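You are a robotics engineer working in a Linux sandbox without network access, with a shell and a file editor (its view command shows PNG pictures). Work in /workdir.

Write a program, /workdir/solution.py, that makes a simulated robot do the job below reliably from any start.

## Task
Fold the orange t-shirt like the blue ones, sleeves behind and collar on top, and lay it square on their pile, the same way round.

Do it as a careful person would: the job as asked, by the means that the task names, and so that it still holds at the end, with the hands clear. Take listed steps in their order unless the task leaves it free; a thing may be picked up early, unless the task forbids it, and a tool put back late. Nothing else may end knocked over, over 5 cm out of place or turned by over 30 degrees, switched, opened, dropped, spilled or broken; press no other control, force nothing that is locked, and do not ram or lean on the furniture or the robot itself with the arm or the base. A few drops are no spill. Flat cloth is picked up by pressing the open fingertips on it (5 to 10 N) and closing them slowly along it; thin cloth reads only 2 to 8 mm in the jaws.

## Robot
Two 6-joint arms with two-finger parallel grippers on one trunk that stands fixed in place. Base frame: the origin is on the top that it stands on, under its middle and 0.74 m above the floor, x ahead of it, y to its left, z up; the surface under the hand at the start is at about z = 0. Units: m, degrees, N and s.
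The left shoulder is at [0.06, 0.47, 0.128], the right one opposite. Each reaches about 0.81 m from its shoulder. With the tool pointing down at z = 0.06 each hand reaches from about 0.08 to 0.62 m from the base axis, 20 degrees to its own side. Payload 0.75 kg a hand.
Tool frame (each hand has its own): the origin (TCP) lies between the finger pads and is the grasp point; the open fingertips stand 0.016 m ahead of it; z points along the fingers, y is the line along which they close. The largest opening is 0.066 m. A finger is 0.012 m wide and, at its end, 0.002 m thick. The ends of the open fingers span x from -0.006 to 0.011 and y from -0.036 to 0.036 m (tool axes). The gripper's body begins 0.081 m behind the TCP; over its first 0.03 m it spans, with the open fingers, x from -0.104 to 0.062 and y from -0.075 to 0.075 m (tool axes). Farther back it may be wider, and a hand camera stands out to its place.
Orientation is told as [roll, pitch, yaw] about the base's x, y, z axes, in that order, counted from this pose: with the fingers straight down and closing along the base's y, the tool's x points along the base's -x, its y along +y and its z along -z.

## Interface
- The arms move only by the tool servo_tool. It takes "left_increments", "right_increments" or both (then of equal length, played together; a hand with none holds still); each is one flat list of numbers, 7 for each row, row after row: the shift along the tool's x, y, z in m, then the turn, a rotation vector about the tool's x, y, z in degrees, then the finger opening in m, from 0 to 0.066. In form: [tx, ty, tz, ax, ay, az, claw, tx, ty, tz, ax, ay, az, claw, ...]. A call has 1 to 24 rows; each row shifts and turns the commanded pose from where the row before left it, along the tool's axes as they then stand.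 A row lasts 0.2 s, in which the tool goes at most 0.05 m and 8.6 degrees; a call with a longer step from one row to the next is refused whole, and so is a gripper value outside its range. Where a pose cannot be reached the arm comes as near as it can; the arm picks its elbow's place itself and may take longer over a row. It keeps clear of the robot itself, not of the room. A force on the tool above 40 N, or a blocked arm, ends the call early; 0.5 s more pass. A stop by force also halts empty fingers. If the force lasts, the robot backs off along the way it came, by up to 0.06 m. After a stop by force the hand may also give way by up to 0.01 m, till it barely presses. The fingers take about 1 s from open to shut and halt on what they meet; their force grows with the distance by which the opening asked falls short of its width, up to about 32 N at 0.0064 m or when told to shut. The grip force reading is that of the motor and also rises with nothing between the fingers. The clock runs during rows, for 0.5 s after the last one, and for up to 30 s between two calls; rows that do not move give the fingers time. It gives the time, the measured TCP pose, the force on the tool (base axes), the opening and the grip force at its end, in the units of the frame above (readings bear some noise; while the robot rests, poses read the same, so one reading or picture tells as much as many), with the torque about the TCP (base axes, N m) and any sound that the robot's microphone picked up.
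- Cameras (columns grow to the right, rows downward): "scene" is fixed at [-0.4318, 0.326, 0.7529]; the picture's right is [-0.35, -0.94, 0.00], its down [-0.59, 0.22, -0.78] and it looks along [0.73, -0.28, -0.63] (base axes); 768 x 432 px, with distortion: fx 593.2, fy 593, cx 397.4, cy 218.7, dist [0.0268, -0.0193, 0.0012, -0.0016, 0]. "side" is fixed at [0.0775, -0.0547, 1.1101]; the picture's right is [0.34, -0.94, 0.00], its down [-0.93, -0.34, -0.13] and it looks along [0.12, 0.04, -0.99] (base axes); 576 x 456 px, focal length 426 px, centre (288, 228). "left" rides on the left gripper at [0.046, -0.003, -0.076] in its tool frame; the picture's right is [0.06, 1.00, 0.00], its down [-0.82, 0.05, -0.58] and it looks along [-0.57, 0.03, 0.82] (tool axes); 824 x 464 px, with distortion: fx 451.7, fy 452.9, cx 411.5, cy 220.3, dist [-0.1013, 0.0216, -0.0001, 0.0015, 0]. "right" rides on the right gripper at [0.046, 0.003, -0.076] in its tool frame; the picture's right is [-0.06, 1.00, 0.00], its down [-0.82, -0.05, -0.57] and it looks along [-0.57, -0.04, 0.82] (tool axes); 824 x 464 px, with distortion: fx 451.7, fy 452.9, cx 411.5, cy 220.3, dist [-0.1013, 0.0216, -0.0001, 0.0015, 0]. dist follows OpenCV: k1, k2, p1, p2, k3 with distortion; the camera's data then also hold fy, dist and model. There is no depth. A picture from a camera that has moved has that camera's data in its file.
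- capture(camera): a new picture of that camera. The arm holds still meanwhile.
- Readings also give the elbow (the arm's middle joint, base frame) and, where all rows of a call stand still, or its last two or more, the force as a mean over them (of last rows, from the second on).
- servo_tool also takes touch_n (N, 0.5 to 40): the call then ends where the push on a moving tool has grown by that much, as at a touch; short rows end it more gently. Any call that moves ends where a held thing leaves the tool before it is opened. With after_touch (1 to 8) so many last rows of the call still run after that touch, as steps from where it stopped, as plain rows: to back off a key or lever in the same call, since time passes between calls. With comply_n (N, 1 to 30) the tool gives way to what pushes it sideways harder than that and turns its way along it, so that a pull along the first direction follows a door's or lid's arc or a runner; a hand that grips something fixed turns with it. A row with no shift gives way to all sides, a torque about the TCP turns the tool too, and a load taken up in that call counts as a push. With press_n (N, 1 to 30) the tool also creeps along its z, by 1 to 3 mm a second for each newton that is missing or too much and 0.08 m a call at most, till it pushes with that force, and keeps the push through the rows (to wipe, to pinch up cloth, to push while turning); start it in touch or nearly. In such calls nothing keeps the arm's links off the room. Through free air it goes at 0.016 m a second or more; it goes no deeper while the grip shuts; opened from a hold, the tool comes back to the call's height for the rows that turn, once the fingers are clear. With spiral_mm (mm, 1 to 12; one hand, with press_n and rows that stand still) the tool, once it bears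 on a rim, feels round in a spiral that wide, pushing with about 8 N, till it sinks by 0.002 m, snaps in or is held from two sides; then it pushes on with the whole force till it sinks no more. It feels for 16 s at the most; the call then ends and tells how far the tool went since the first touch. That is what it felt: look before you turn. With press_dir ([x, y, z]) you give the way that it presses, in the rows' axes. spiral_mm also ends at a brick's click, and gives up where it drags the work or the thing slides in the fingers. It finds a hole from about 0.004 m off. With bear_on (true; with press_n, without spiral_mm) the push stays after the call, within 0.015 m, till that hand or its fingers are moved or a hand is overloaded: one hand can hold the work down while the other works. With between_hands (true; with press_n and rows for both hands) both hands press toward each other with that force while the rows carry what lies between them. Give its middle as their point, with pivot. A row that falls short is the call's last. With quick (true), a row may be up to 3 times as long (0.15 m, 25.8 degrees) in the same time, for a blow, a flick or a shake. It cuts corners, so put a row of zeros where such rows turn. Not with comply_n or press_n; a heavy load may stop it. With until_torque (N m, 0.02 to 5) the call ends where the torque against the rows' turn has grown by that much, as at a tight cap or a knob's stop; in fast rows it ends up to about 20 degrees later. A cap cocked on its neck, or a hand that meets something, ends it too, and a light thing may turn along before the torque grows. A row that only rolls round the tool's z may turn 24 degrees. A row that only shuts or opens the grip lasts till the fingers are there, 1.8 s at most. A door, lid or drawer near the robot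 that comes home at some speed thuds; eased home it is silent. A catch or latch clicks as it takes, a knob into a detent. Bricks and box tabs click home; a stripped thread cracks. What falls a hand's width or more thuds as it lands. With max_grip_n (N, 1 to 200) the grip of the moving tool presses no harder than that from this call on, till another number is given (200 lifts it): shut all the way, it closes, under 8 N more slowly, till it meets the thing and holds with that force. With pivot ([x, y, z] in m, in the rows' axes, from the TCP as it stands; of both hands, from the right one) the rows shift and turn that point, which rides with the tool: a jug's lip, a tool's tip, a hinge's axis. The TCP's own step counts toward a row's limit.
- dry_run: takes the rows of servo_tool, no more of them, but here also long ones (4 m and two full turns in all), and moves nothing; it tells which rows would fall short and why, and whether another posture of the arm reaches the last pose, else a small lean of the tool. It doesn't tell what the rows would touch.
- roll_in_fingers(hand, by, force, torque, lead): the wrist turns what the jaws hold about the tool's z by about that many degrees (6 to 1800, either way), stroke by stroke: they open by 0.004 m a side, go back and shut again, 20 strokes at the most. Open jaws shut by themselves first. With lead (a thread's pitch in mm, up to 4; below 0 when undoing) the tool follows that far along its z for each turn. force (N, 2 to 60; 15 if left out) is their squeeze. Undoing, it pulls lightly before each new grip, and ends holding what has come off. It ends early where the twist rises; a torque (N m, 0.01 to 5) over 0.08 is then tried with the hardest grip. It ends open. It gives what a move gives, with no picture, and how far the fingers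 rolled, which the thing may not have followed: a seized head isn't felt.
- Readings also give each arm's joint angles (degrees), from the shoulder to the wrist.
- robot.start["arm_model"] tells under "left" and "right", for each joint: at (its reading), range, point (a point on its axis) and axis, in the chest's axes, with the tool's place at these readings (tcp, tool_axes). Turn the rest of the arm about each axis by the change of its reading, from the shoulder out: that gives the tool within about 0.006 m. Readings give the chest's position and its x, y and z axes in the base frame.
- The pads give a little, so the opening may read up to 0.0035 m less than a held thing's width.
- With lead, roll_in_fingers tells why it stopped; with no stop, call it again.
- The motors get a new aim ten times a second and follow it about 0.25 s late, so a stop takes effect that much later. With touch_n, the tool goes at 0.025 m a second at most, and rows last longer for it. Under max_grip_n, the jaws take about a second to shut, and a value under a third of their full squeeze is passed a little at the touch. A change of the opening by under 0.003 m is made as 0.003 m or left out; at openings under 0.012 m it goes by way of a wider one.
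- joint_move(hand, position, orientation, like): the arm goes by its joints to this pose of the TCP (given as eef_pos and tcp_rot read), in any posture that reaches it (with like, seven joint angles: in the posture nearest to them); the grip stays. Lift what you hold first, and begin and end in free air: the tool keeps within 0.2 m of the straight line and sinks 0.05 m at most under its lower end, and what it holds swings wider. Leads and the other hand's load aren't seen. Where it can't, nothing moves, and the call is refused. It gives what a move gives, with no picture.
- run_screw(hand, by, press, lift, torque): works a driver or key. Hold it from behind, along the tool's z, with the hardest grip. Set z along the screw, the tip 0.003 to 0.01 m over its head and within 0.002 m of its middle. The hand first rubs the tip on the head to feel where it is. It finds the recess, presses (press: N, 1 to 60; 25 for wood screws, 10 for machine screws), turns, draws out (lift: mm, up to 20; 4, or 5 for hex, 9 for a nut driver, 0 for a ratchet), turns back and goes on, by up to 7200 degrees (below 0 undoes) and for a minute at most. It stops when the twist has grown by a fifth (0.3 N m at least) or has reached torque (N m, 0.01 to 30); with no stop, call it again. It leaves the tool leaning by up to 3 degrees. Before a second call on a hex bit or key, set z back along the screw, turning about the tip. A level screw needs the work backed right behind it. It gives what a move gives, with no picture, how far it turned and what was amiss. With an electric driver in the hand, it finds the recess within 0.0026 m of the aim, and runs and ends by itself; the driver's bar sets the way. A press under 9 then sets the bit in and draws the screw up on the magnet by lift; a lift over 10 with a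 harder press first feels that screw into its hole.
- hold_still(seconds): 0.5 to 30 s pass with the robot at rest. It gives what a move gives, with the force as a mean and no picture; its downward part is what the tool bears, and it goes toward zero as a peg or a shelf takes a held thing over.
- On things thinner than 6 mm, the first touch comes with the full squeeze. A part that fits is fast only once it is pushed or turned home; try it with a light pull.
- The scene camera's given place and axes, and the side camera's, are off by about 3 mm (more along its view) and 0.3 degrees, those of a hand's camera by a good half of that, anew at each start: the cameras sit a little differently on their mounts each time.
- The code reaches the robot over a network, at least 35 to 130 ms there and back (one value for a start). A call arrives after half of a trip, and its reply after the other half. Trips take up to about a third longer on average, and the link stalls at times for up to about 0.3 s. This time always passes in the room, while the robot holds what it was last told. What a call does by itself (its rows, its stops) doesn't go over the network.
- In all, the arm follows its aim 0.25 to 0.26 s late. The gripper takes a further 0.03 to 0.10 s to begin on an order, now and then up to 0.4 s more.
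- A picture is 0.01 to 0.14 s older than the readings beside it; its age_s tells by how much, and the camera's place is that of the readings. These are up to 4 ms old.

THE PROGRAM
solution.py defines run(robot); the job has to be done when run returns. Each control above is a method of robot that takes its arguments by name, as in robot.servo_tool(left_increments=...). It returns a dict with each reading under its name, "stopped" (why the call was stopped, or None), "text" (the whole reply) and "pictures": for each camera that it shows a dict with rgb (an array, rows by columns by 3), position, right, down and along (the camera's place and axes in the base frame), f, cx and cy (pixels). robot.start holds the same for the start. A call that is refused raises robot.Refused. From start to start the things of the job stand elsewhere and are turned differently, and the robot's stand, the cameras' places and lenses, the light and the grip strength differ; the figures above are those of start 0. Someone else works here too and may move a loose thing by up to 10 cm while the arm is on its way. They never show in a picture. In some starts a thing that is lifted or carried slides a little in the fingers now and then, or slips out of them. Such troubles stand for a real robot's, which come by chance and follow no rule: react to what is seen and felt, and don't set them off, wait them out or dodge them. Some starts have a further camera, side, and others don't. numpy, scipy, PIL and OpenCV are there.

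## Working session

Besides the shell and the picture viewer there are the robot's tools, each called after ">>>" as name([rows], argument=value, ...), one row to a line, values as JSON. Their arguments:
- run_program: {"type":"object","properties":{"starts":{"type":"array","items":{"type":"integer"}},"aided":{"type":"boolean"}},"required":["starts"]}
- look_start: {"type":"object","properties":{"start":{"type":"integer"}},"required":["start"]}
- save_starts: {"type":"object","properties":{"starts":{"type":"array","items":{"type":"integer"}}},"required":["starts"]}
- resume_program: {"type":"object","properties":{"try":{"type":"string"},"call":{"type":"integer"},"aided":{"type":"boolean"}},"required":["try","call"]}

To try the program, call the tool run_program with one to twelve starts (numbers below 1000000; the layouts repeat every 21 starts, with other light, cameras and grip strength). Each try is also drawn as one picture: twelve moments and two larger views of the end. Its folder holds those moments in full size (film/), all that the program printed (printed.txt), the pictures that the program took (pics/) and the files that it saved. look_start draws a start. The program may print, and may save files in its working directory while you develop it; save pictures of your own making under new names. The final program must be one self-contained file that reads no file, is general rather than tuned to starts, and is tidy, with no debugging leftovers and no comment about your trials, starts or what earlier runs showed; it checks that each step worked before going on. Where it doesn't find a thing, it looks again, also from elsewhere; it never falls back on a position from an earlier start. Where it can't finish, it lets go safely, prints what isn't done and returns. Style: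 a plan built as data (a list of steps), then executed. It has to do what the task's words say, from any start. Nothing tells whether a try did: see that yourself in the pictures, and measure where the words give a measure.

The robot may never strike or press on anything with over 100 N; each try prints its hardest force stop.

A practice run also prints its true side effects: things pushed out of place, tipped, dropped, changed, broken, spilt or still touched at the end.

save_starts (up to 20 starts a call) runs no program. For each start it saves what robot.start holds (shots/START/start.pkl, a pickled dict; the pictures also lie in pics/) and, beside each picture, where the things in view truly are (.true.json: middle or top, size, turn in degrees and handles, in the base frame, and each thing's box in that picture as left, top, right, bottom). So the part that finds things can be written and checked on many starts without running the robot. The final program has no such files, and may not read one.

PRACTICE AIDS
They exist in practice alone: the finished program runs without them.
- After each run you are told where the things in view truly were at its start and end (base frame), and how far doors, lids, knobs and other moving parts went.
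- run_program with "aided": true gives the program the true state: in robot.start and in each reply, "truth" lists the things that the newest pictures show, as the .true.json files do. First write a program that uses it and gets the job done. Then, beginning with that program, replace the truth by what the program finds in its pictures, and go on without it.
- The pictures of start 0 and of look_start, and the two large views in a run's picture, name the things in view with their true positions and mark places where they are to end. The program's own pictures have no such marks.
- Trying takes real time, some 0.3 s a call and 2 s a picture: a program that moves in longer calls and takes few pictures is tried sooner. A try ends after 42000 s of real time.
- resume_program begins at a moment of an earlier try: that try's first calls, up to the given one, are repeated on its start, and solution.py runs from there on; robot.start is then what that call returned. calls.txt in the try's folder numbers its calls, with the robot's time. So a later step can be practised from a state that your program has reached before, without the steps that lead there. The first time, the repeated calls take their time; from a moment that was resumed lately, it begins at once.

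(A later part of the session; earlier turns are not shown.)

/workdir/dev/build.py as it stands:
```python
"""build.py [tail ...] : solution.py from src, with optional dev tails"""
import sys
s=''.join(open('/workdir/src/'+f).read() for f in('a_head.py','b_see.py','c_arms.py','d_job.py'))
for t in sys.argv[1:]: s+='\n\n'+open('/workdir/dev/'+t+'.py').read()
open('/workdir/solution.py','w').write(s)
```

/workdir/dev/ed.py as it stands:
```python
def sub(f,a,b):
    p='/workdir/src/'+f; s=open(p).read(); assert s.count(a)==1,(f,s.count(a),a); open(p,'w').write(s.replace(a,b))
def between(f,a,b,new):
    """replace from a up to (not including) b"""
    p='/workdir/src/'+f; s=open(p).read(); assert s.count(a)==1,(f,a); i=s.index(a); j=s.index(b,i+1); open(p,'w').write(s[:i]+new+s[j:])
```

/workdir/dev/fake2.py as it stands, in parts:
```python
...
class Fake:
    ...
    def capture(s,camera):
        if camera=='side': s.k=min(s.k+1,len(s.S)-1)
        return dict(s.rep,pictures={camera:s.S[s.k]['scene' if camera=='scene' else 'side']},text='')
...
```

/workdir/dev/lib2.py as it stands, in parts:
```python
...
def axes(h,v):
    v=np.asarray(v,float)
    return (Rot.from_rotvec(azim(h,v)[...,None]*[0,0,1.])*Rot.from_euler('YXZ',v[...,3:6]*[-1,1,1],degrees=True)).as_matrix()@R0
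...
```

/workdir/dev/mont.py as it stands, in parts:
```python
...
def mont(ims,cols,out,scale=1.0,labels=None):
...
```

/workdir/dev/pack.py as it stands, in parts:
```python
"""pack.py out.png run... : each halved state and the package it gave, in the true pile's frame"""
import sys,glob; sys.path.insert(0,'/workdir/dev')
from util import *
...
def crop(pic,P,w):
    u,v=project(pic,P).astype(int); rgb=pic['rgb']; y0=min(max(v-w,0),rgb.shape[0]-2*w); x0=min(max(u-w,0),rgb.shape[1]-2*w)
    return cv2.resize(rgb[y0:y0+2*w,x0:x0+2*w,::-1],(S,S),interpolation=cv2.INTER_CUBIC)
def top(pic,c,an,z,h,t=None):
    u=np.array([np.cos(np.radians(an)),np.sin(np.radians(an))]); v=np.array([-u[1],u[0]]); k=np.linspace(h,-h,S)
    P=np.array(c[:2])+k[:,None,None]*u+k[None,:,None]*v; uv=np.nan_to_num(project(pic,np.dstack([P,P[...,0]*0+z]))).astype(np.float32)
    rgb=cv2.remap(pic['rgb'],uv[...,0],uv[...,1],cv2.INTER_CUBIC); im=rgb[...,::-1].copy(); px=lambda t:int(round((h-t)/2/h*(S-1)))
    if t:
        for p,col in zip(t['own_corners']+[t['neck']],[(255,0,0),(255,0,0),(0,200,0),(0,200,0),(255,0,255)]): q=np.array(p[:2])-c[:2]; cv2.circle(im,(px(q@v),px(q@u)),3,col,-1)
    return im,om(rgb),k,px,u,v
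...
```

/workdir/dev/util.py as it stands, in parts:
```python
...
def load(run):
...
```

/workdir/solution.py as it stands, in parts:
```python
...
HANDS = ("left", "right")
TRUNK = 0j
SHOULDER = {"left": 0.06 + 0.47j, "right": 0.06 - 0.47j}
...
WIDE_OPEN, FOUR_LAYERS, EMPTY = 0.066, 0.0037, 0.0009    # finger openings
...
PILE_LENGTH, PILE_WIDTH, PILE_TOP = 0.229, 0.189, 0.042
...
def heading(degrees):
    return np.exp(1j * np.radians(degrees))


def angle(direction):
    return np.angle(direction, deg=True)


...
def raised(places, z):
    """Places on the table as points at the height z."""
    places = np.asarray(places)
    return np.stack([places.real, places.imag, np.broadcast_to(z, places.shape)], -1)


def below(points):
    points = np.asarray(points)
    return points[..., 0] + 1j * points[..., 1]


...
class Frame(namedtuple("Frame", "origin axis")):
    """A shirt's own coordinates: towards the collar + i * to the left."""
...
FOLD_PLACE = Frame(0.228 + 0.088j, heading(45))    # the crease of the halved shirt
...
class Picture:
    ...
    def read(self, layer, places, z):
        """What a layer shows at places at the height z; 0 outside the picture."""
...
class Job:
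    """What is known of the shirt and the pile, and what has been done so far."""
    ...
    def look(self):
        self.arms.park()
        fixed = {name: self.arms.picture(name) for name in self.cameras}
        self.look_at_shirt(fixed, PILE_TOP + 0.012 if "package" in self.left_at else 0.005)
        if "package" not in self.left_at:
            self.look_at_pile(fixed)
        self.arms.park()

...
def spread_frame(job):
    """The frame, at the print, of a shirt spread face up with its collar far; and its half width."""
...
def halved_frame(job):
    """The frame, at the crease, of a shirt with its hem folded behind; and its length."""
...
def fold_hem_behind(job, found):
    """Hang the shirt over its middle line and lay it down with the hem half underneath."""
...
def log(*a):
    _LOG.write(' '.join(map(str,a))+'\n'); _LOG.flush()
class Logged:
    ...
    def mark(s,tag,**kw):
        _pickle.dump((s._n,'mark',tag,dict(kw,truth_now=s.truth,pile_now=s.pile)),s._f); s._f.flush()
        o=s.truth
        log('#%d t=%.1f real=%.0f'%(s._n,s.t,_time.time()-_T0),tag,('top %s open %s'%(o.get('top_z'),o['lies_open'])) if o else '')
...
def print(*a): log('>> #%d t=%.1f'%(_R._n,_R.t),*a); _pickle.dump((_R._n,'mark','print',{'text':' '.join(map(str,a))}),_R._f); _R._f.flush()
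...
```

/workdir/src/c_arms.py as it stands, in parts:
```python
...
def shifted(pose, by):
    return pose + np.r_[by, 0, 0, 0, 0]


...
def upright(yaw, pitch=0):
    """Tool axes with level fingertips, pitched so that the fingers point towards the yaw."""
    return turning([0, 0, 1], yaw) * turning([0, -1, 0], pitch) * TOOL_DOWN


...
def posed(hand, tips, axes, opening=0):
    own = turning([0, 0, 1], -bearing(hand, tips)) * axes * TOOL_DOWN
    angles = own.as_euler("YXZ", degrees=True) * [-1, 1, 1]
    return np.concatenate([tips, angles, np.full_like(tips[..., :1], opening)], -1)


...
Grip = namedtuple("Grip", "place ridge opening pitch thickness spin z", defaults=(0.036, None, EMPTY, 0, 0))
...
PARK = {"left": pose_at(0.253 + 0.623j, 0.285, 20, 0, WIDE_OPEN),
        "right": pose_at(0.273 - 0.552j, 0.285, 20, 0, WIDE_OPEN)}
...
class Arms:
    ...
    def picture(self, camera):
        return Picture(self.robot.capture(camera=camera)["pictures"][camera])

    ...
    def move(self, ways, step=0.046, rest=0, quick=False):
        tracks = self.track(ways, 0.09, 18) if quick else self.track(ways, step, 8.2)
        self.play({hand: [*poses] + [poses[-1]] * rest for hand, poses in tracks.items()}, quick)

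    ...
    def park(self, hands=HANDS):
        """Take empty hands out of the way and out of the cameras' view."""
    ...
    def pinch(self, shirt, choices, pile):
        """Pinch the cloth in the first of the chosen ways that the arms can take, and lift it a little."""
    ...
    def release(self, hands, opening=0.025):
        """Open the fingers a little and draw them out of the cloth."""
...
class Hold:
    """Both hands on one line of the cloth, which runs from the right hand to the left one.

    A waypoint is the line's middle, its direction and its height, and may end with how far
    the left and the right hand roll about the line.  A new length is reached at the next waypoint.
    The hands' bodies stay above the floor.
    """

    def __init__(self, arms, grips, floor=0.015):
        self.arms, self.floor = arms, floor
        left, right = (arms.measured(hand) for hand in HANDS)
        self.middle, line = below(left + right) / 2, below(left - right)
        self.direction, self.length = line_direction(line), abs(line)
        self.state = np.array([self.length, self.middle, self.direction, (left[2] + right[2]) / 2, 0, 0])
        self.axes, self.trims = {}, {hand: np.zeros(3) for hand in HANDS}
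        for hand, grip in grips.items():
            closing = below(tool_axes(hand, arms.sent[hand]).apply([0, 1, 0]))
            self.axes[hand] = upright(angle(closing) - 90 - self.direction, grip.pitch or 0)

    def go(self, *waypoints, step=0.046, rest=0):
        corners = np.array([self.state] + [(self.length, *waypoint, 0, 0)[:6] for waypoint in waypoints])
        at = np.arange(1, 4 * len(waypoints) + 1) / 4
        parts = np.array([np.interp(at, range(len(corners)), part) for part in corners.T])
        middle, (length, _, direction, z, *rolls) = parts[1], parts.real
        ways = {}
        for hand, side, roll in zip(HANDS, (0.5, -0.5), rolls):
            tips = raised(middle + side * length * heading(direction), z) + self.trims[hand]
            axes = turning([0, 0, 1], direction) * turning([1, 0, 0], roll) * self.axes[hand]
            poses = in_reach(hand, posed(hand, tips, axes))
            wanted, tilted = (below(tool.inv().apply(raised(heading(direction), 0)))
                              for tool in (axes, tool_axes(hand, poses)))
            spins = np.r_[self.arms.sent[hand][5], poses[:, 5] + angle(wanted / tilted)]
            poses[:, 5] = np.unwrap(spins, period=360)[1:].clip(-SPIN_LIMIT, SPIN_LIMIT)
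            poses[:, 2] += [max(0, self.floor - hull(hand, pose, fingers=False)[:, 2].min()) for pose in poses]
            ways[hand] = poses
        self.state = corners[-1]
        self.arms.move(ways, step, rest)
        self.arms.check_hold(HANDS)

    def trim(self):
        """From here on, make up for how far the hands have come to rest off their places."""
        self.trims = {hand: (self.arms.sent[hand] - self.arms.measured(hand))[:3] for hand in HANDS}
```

View /workdir/view/b.png

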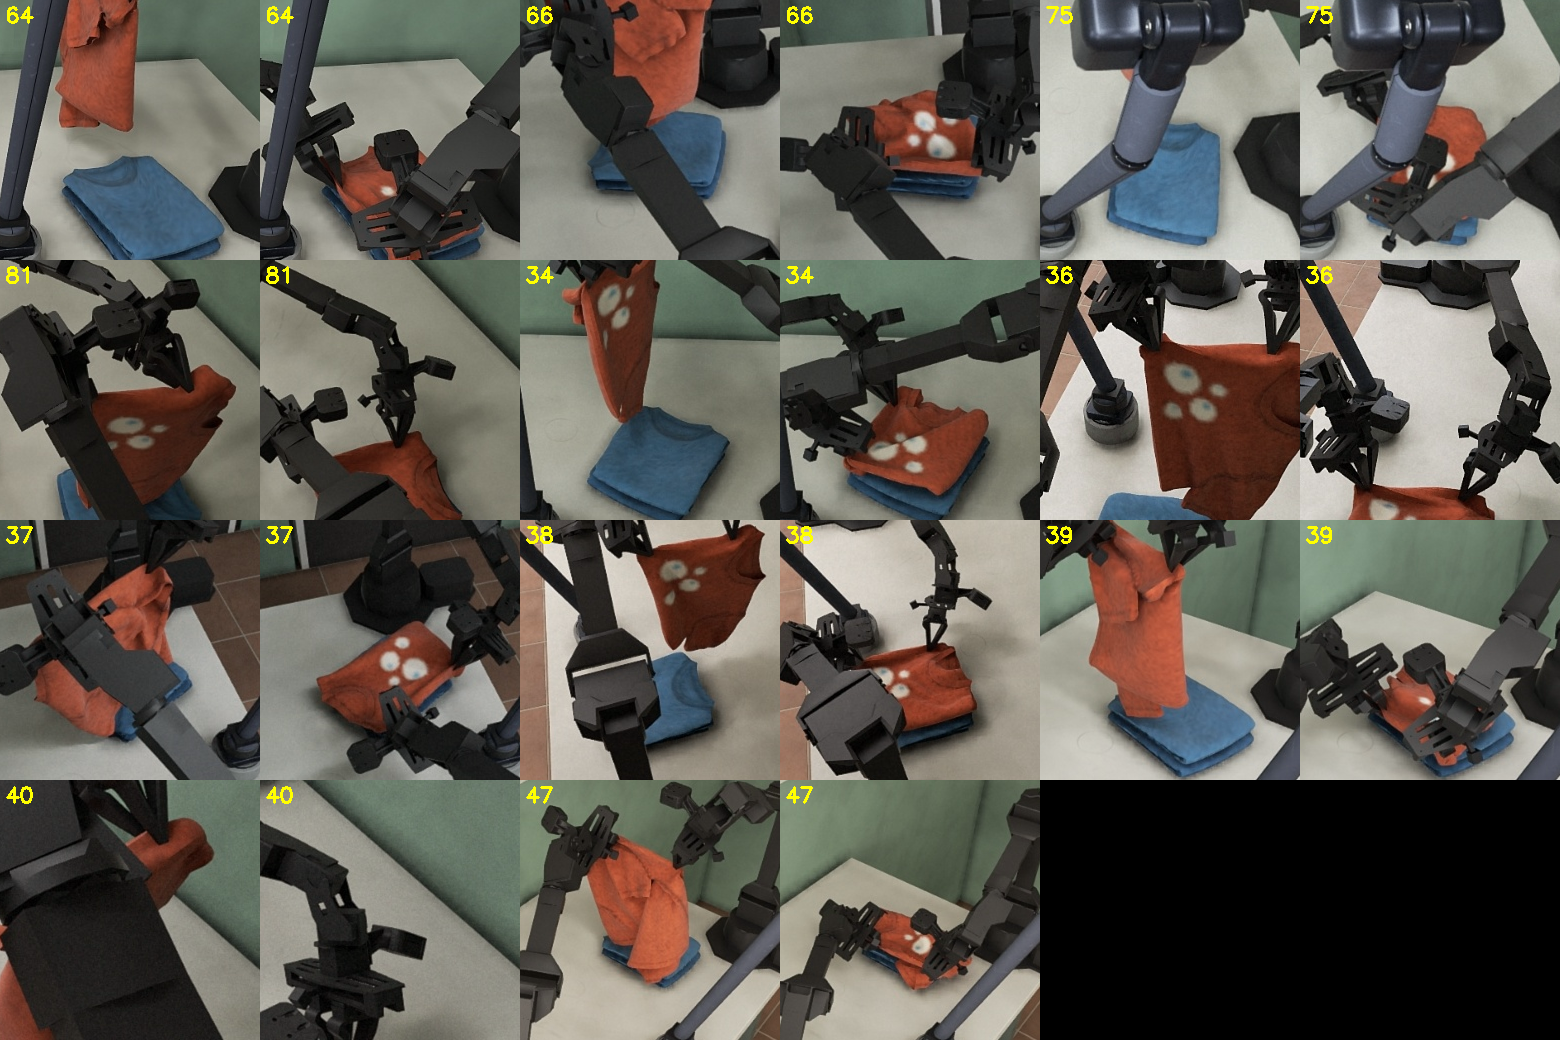

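```bash
cd /workdir/dev; cat > /tmp/e5.py <<'EOF'
import sys; sys.path.insert(0,'/workdir/dev')
from ed import *
sub('c_arms.py','''    the left and the right hand roll about the line.  A new length is reached at the next waypoint.
    The hands' bodies stay above the floor.''','''    the left and the right hand roll about the line and how much higher the right hand is.
    A new length is reached at the next waypoint.  The hands' bodies stay above the floor.''')
sub('c_arms.py','(left[2] + right[2]) / 2, 0, 0])','(left[2] + right[2]) / 2, 0, 0, 0])')
sub('c_arms.py','(self.length, *waypoint, 0, 0)[:6]','(self.length, *waypoint, 0, 0, 0)[:7]')
sub('c_arms.py','middle, (length, _, direction, z, *rolls) = parts[1], parts.real','middle, (length, _, direction, z, *rolls, rise) = parts[1], parts.real')
sub('c_arms.py','''            tips = raised(middle + side * length * heading(direction), z) + self.trims[hand]
''','''            tips = raised(middle + side * length * heading(direction), z + (0.5 - side) * rise) + self.trims[hand]
''')
EOF
python3 /tmp/e5.py
cat > zc.py <<'EOF'
RUN=int(_os.getcwd().split('/')[-1].split('_')[0]) if '_start' in _os.getcwd() else 0
V={}
def ways_of(target,length,table,limit=.8):
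    across=np.arange(-.2,.12,.002); way=[]
    for row in table:
        along,left,right,z,lr,rr,rise=(*row,0,0,0)[:7]
        furthest=across[np.argmax(abs(target(along+length/2+1j*across)-SHOULDER['left'])<limit)]
        left=max(left,furthest); direction=angle(target.axis)+np.degrees(np.arcsin((left-right)/length)); half=length/2*heading(direction)
        tip=target(along+length/2+1j*left); lr*=np.clip((0.74-abs(tip-SHOULDER["left"]))/0.14,0,1)
        rr+=25*np.clip((0.145-abs(tip-2*half-TRUNK))/0.03,0,1)
        way.append((tip-half,direction,PILE_TOP+z,lr,rr,rise))
    return way
def bench(job,v):
    frame,length=halved_frame(job); log('length',length)
    c0,c1=v.get('c0',.02),v.get('c1',.155)
    hold=Hold(job.arms,job.pinch([{"left":Grip(frame(c1+1j*v.get('Wl',.105)),frame.axis,v.get('wl',.05),-19,FOUR_LAYERS),"right":Grip(frame(c0+1j*v.get('Wr',.105)),frame.axis,v.get('wr',.052),27,FOUR_LAYERS)}]),floor=PILE_TOP+.02)
    hold.length+=v.get('taut',.018); target=Frame(job.pile((c0+c1-length)/2),job.pile.axis); log('hold',hold.length,(c0+c1-length)/2)
    hold.go((hold.middle-.06j*frame.axis,hold.direction,.2),*ways_of(target,hold.length,[v.get('over',(.015,.11,.11,.315))]),rest=1); hold.trim()
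    _R.mark('trim',trims=hold.trims,state=hold.state,axes={h:a.as_rotvec() for h,a in hold.axes.items()},sent=dict(job.arms.sent),target=tuple(target),pile=tuple(job.pile))
    log('STATE',repr(dict(trims={h:list(map(float,t)) for h,t in hold.trims.items()},state=[complex(x) for x in hold.state],axes={h:list(map(float,a.as_rotvec())) for h,a in hold.axes.items()},sent={h:list(map(float,p)) for h,p in job.arms.sent.items()},target=tuple(map(complex,target)),pile=tuple(map(complex,job.pile)))))
    lay(job,hold,target,v)
def lay(job,hold,target,v):
    job.left_at={'package':job.pile.origin}; hold.length+=v.get('more',0)
    for step,table in v['path']: hold.go(*ways_of(target,hold.length,table),step=step)
    job.arms.release(HANDS,v.get('open',.025))
def close_up(job):
    h='right'; arms=job.arms
    tips=raised(job.pile(-.175-.13j),.085); pose=posed(h,tips,upright(angle(job.pile.axis)+38,22),WIDE_OPEN)
    arms.move({h:[shifted(pose,[0,0,.1]),pose]},quick=True); arms.picture(h); _R.mark('close')
def _run(robot):
    v=V[max(k for k in V if k<=RUN)]
    job=Job(robot); job.cameras=['side','scene']; arms=job.arms; arms.astray.clear()
    try:
        if 'hang' in v:
            s=v['hang']; arms.sent={h:np.array(p) for h,p in s['sent'].items()}; job.pile=Frame(*s['pile'])
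            hold=Hold(arms,{},PILE_TOP+.02); hold.trims={h:np.array(t) for h,t in s['trims'].items()}; hold.state=np.array(s['state']); hold.length=hold.state[0].real
            hold.axes={h:Rotation.from_rotvec(a) for h,a in s['axes'].items()}; lay(job,hold,Frame(*s['target']),v)
        else:
            for h in HANDS: arms.sent[h]=PARK[h].copy()
            job.left_at={'crease':FOLD_PLACE.origin}; job.look()
            if v.get('H'): print('fold the hem'); job.left_at=fold_hem_behind(job,spread_frame(job)); job.look()
            t=robot.pile
            if t: job.pile=Frame(below(t['centre']),heading(t['yaw']+90))
            print('lay it on the pile'); bench(job,v)
    except Trouble as e: log('TROUBLE',e); arms.release(HANDS)
    arms.park(); robot.capture(camera='scene'); robot.capture(camera='side'); _R.mark('end',pile=tuple(job.pile)); close_up(job)
EOF
cat > zv.py <<'EOF'
V[54]=dict(H=1,path=[(.025,[(.005,.04,.04,.277),(0,-.04,-.04,.255),(0,-.1,-.115,.2),(0,-.1,-.15,.15),(0,-.085,-.11,.15),(0,-.03,-.04,.13),(0,.04,.04,.07,-35,-5),(0,.068,.072,.022,-45,-10)])])
EOF
cat > zr.py <<'EOF'
"""zr.py out.png run... : bench packages: from above, scene, close-up"""
from pack import *
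ims=[];labs=[]
for run in [x for a in sys.argv[2:] for x in sorted(glob.glob('/workdir/runs/'+a+'*'))]:
    last={}; row=[]; lab=run.split('/')[-1][:3]
    for n,name,kw,d in load(run):
        if name!='mark': last.update(d.get('pictures') or {}); continue
        if kw=='end':
            o,ax=d['pile']; pl=(o.real,o.imag,np.angle(ax,deg=True))
            t=d['truth_now']; im,m,k,px,u,v=top(last['side'],pl,pl[2],.055,.17,t); cv2.rectangle(im,(px(.0945),px(.1145)),(px(-.0945),px(-.1145)),(0,255,255),1)
            from scipy import ndimage; m=ndimage.binary_fill_holes(ndimage.binary_closing(m,iterations=2))
            ex=lambda r:(round(1000*k[r].max()),round(1000*k[r].min())) if r.any() else (0,0)
            f=lambda q:np.round(1000*(complex(*q[:2])-o)/ax); A,B=ex(m.any(1)),ex(m.any(0))
            print(lab,'top',t.get('top_z'),'open',t['lies_open'],'neck',f(t['neck']),'hem',f(t['own_corners'][1]),'slv',f(t['own_corners'][2]),'box',A,B,'fill %.3f'%(m.sum()*(340/299)**2/(A[0]-A[1])/(B[0]-B[1])),'\n   b',np.array([ex(m[px(a)]) for a in(.08,.04,0,-.04,-.08,-.1)]).T.tolist(),'a',np.array([ex(m[:,px(a)]) for a in(.07,.035,0,-.035,-.07)]).T.tolist())
            row+=[im,crop(last['scene'],[*pl[:2],.05],80)]
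        if kw=='close': row.append(cv2.resize(last['right']['rgb'][:,180:644,::-1],(S,S),interpolation=cv2.INTER_AREA))
    ims+=row; labs+=[lab]+['']*(len(row)-1)
mont(ims,6,sys.argv[1],1,labs)
EOF
cd ..; tail -4 runs/053_start72/calls.txt; python3 dev/build.py tail zc zv; python3 -c "import ast;ast.parse(open('/workdir/solution.py').read())"; head -3 runs/053_start72/calls.txt
```

```text
100 137.9 s servo_tool
101 140.3 s servo_tool
102 140.3 s capture
103 140.4 s capture
1 1.6 s servo_tool
2 2.4 s joint_move
3 3.1 s joint_move
```

>>> resume_program(try="053_start72", call=101, aided=true)

```text
start 72: the program ran to its end; ended at 202 s after 46 calls; force stops 0; side effects: none; picture: runs/054_start72/film.png
truly, at the start (base frame, m): orange t-shirt middle [0.23, 0.156, 0.028], its own corners (two of the hem, then the upper outer ends) [[0.181, 0.14, 0.002], [0.218, 0.189, 0.002], [0.187, 0.22, 0.01], [0.224, 0.088, 0.001]], the middle of its top edge [0.292, 0.158, 0.016], 20% lying open; folded blue t-shirt middle [0.192, -0.201, 0.031], turned -108.0 degrees; folded blue t-shirt middle [0.19, -0.196, 0.01], turned -111.0 degrees
truly, at the end (base frame, m): orange t-shirt middle [0.167, -0.202, 0.055], its own corners (two of the hem, then the upper outer ends) [[0.266, -0.196, 0.043], [0.228, -0.233, 0.046], [0.224, -0.177, 0.043], [0.169, -0.224, 0.051]], the middle of its top edge [0.276, -0.239, 0.043], 29% lying open; folded blue t-shirt middle [0.192, -0.201, 0.031], turned -108.0 degrees; folded blue t-shirt middle [0.19, -0.196, 0.01], turned -111.0 degrees; shallow washing basket middle [0.48, 0.65, 0.03], turned -90.0 degrees
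```

```bash
cd /workdir; cut -c1-200 runs/054_start72/log.txt | grep -v -E 'shift|pile \(' | head -30; cd dev; python3 zr.py /workdir/view/b.png 054; tail -22 ../runs/054_start72/calls.txt | tr '\n' '|'
```

```text
#2 t=140.3 real=608 look top 0.03 open 0.9
>> #2 t=140.3 fold the hem
#11 t=148.4 real=631 grips top 0.029 open 0.89
    press #11 t=148.4 left [0.328 0.305 0.002] [  0.  -0. -65.] err [1. 0. 7.] F [1.4, -0.9, 13.8] op 0.0322 0.1
    press #11 t=148.4 right [ 0.307  0.042 -0.   ] [-0. -0. 20.] err [ 2. -1. 14.] F [4.9, 9.5, 12.8] op 0.0322 0.1
    hold #14 t=159.2 left [0.302 0.371 0.246] [ -2.  -0. -27.] err [-2. -1. -4.] F [-1.0, 0.3, -5.2] op 0.0032 33.0
    hold #14 t=159.2 right [0.501 0.172 0.244] [80. -0. 87.] err [-11.   7.  -6.] F [-10.9, -17.8, -2.1] op 0.0028 32.9
#15 t=159.2 real=780 hang top 0.259 open 0.13
    hold #16 t=162.4 left [0.129 0.199 0.018] [-14.  21.  30.] err [1. 3. 1.] F [2.1, 6.2, 1.3] op 0.0032 33.1
    hold #16 t=162.4 right [ 0.33  -0.016  0.011] [37. -9. 77.] err [-5. -3. -6.] F [2.8, 9.9, -5.1] op 0.0028 32.8
#17 t=162.4 real=815 hang top 0.037 open 0.52
#22 t=167.8 real=842 look top 0.031 open 0.53
>> #22 t=167.8 lay it on the pile
length 0.22325336385154487
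#32 t=176.2 real=870 grips top 0.031 open 0.53
    press #32 t=176.2 left [0.266 0.263 0.005] [ -0. -19.  87.] err [ 1. -2. 10.] F [-1.3, 2.6, 20.8] op 0.0493 0.0
    press #32 t=176.2 right [0.162 0.184 0.005] [ 27. -20. -34.] err [ 3. -0. 15.] F [0.2, 2.6, 8.6] op 0.0514 0.1
hold 0.15221531444256736 -0.024126681925772442
    hold #35 t=186.4 left [ 0.282 -0.122  0.356] [ 53. -14.  66.] err [-8. -5. -1.] F [-1.6, 1.7, 0.9] op 0.0063 11.1
    hold #35 t=186.4 right [ 0.152 -0.066  0.352] [  3. -28. -97.] err [ 7.  4. -5.] F [2.7, 4.7, -1.0] op 0.0053 22.5
#36 t=186.4 real=1012 hang top 0.369 open 0.1
#36 t=186.4 real=1012 trim top 0.369 open 0.1
STATE {'trims': {'left': [0.0075361519433046475, 0.004849734194795036, 0.0006366864668673755], 'right': [-0.006704463639777752, -0.0038762142513958375, 0.005090433505353542]}, 'state': [(0.15221531444
    hold #38 t=193.0 left [ 0.251 -0.15   0.066] [ 26. -31.  55.] err [-19.  -2.   1.] F [-11.4, 14.3, 0.2] op 0.0046 32.9
    hold #38 t=193.0 right [ 0.115 -0.112  0.072] [ -17.  -25. -103.] err [ 3. -6.  3.] F [0.8, -10.0, -0.2] op 0.0053 22.7
#39 t=193.0 real=1115 hang top 0.09 open 0.28
#44 t=199.0 real=1162 end top 0.09 open 0.29
#46 t=201.6 real=1164 close top 0.09 open 0.29
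054 top 0.09 open 0.29 neck (92-10j) hem (44-19j) slv (23+33j) box (105, -122) (90, -107) fill 0.912 
   b [[86, 87, 87, 85, 79, 76], [-105, -105, -106, -106, -103, -98]] a [[93, 101, 95, 97, 99], [-112, -117, -118, -119, -122]]
126 171.3 s servo_tool|127 172.8 s servo_tool|128 172.9 s capture|129 173.0 s capture|130 173.7 s servo_tool|131 174.5 s servo_tool|132 175.4 s servo_tool|133 176.2 s servo_tool|134 181.7 s servo_tool|135 182.5 s servo_tool|136 186.4 s servo_tool|137 186.5 s capture|138 191.9 s servo_tool|139 193.0 s servo_tool|140 193.1 s capture|141 195.1 s servo_tool|142 196.4 s servo_tool|143 199.0 s servo_tool|144 199.0 s capture|145 199.1 s capture|146 201.6 s servo_tool|147 201.6 s capture|
```

View /workdir/view/b.png

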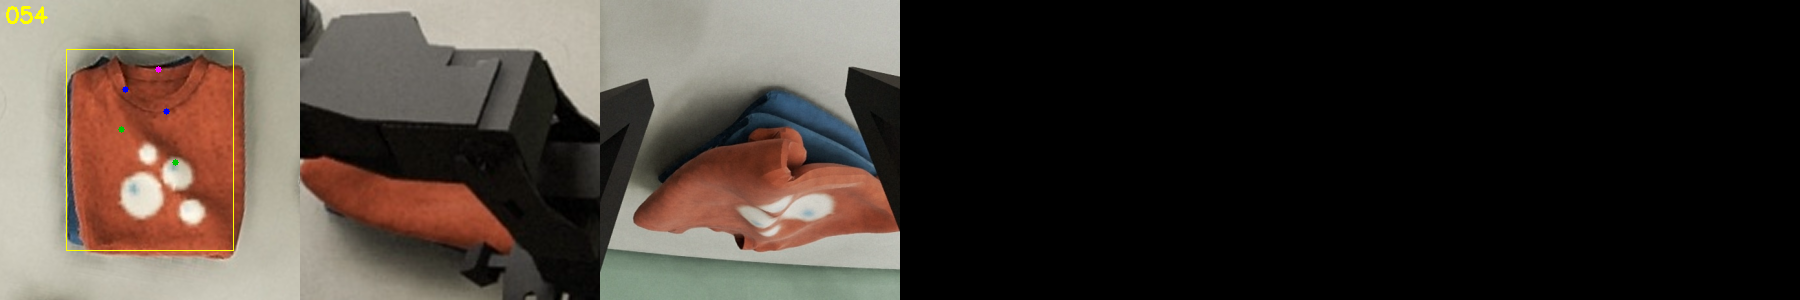

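```bash
cd /workdir/dev; echo "HANG=$(grep '^STATE' ../runs/054_start72/log.txt | cut -d' ' -f2-)" > zv.py; cat >> zv.py <<'EOF'
V[55]=dict(hang=HANG,path=[(.025,[(.008,.04,.04,.277),(0,-.03,-.03,.258),(-.005,-.03,-.085,.215),(-.005,-.03,-.11,.14,0,0,.015),(-.005,-.03,-.085,.115,0,0,.02),(-.003,0,-.02,.09,-15,0,.02),(0,.045,.04,.05,-35,-5,.01),(.005,.075,.08,.022,-45,-10)])])
EOF
cd ..; python3 dev/build.py tail zc zv; python3 -c "import ast;ast.parse(open('/workdir/solution.py').read())"
```

```text
(no output)
```

>>> resume_program(try="054_start72", call=136, aided=true)

```text
start 72: the program ran to its end; ended at 200 s after 9 calls; force stops 0; side effects: none; picture: runs/055_start72/film.png
truly, at the start (base frame, m): orange t-shirt middle [0.23, 0.156, 0.028], its own corners (two of the hem, then the upper outer ends) [[0.181, 0.14, 0.002], [0.218, 0.189, 0.002], [0.187, 0.22, 0.01], [0.224, 0.088, 0.001]], the middle of its top edge [0.292, 0.158, 0.016], 20% lying open; folded blue t-shirt middle [0.192, -0.201, 0.031], turned -108.0 degrees; folded blue t-shirt middle [0.19, -0.196, 0.01], turned -111.0 degrees
truly, at the end (base frame, m): orange t-shirt middle [0.173, -0.194, 0.057], its own corners (two of the hem, then the upper outer ends) [[0.275, -0.189, 0.043], [0.233, -0.213, 0.046], [0.223, -0.158, 0.043], [0.177, -0.224, 0.053]], the middle of its top edge [0.273, -0.238, 0.052], 27% lying open; folded blue t-shirt middle [0.192, -0.201, 0.031], turned -108.0 degrees; folded blue t-shirt middle [0.19, -0.196, 0.01], turned -111.0 degrees; shallow washing basket middle [0.48, 0.65, 0.03], turned -90.0 degrees
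```

```bash
cd /workdir/dev; grep -E 'TROUBLE|!!|Error|end top' ../runs/055_start72/log.txt | cut -c1-200; sed -i "s/last\['right'\]\['rgb'\]\[:,180:644,::-1\]/last['right']['rgb'][::-1,644:180:-1,::-1]/" zr.py; python3 zr.py /workdir/view/b.png 054 055
```

```text
#7 t=197.8 real=564 end top 0.088 open 0.27
054 top 0.09 open 0.29 neck (92-10j) hem (44-19j) slv (23+33j) box (105, -122) (90, -107) fill 0.912 
   b [[86, 87, 87, 85, 79, 76], [-105, -105, -106, -106, -103, -98]] a [[93, 101, 95, 97, 99], [-112, -117, -118, -119, -122]]
055 top 0.088 open 0.27 neck (88-10j) hem (43+1j) slv (16+50j) box (103, -121) (94, -95) fill 0.871 
   b [[92, 93, 92, 88, 84, 80], [-76, -82, -86, -93, -94, -94]] a [[94, 101, 93, 88, 84], [-111, -113, -114, -112, -121]]
```

View /workdir/view/b.png

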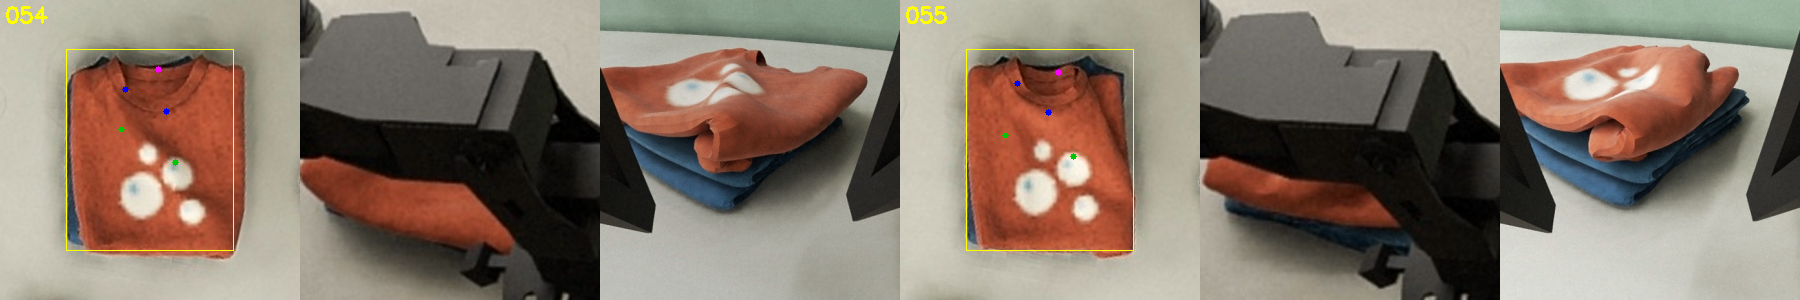

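```bash
cd /workdir/dev; cat >> zv.py <<'EOF'
V[56]=dict(hang=HANG,path=[(.025,[(.008,.04,.04,.28),(0,-.03,-.03,.268),(-.003,-.03,-.08,.215),(-.003,-.03,-.1,.165,0,0,-.015),(-.003,-.015,-.07,.14,0,0,-.005),(0,.015,-.01,.11,-15,0),(.003,.06,.05,.06,-35,-5),(.007,.088,.09,.022,-45,-10)])])
EOF
cat > zs.sh <<'EOF'
cd /workdir/dev; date; n=${@: -1}; grep -hE 'TROUBLE|!!|Error|end top' ../runs/${n}_start*/log.txt | cut -c1-200; python3 zr.py /workdir/view/b.png "$@" | tail -2
EOF
cd ..; python3 dev/build.py tail zc zv
```

```text
(no output)
```

>>> resume_program(try="054_start72", call=136, aided=true)

```text
start 72: the program ran to its end; ended at 200 s after 9 calls; force stops 0; side effects: none; picture: runs/056_start72/film.png
truly, at the start (base frame, m): orange t-shirt middle [0.23, 0.156, 0.028], its own corners (two of the hem, then the upper outer ends) [[0.181, 0.14, 0.002], [0.218, 0.189, 0.002], [0.187, 0.22, 0.01], [0.224, 0.088, 0.001]], the middle of its top edge [0.292, 0.158, 0.016], 20% lying open; folded blue t-shirt middle [0.192, -0.201, 0.031], turned -108.0 degrees; folded blue t-shirt middle [0.19, -0.196, 0.01], turned -111.0 degrees
truly, at the end (base frame, m): orange t-shirt middle [0.179, -0.186, 0.057], its own corners (two of the hem, then the upper outer ends) [[0.282, -0.175, 0.043], [0.228, -0.232, 0.045], [0.216, -0.181, 0.043], [0.182, -0.204, 0.052]], the middle of its top edge [0.288, -0.225, 0.054], 28% lying open; folded blue t-shirt middle [0.192, -0.201, 0.031], turned -108.0 degrees; folded blue t-shirt middle [0.19, -0.196, 0.01], turned -111.0 degrees; shallow washing basket middle [0.48, 0.65, 0.03], turned -90.0 degrees
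```

```bash
bash /workdir/dev/zs.sh 055 056
```

```text
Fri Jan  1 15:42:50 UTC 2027
#7 t=197.8 real=280 end top 0.094 open 0.28
056 top 0.094 open 0.28 neck (99+7j) hem (44-18j) slv (17+26j) box (110, -112) (109, -107) fill 0.819 
   b [[107, 107, 106, 103, 96, 89], [-60, -73, -82, -96, -107, -90]] a [[101, 101, 102, 90, 72], [-109, -109, -111, -111, -103]]
```

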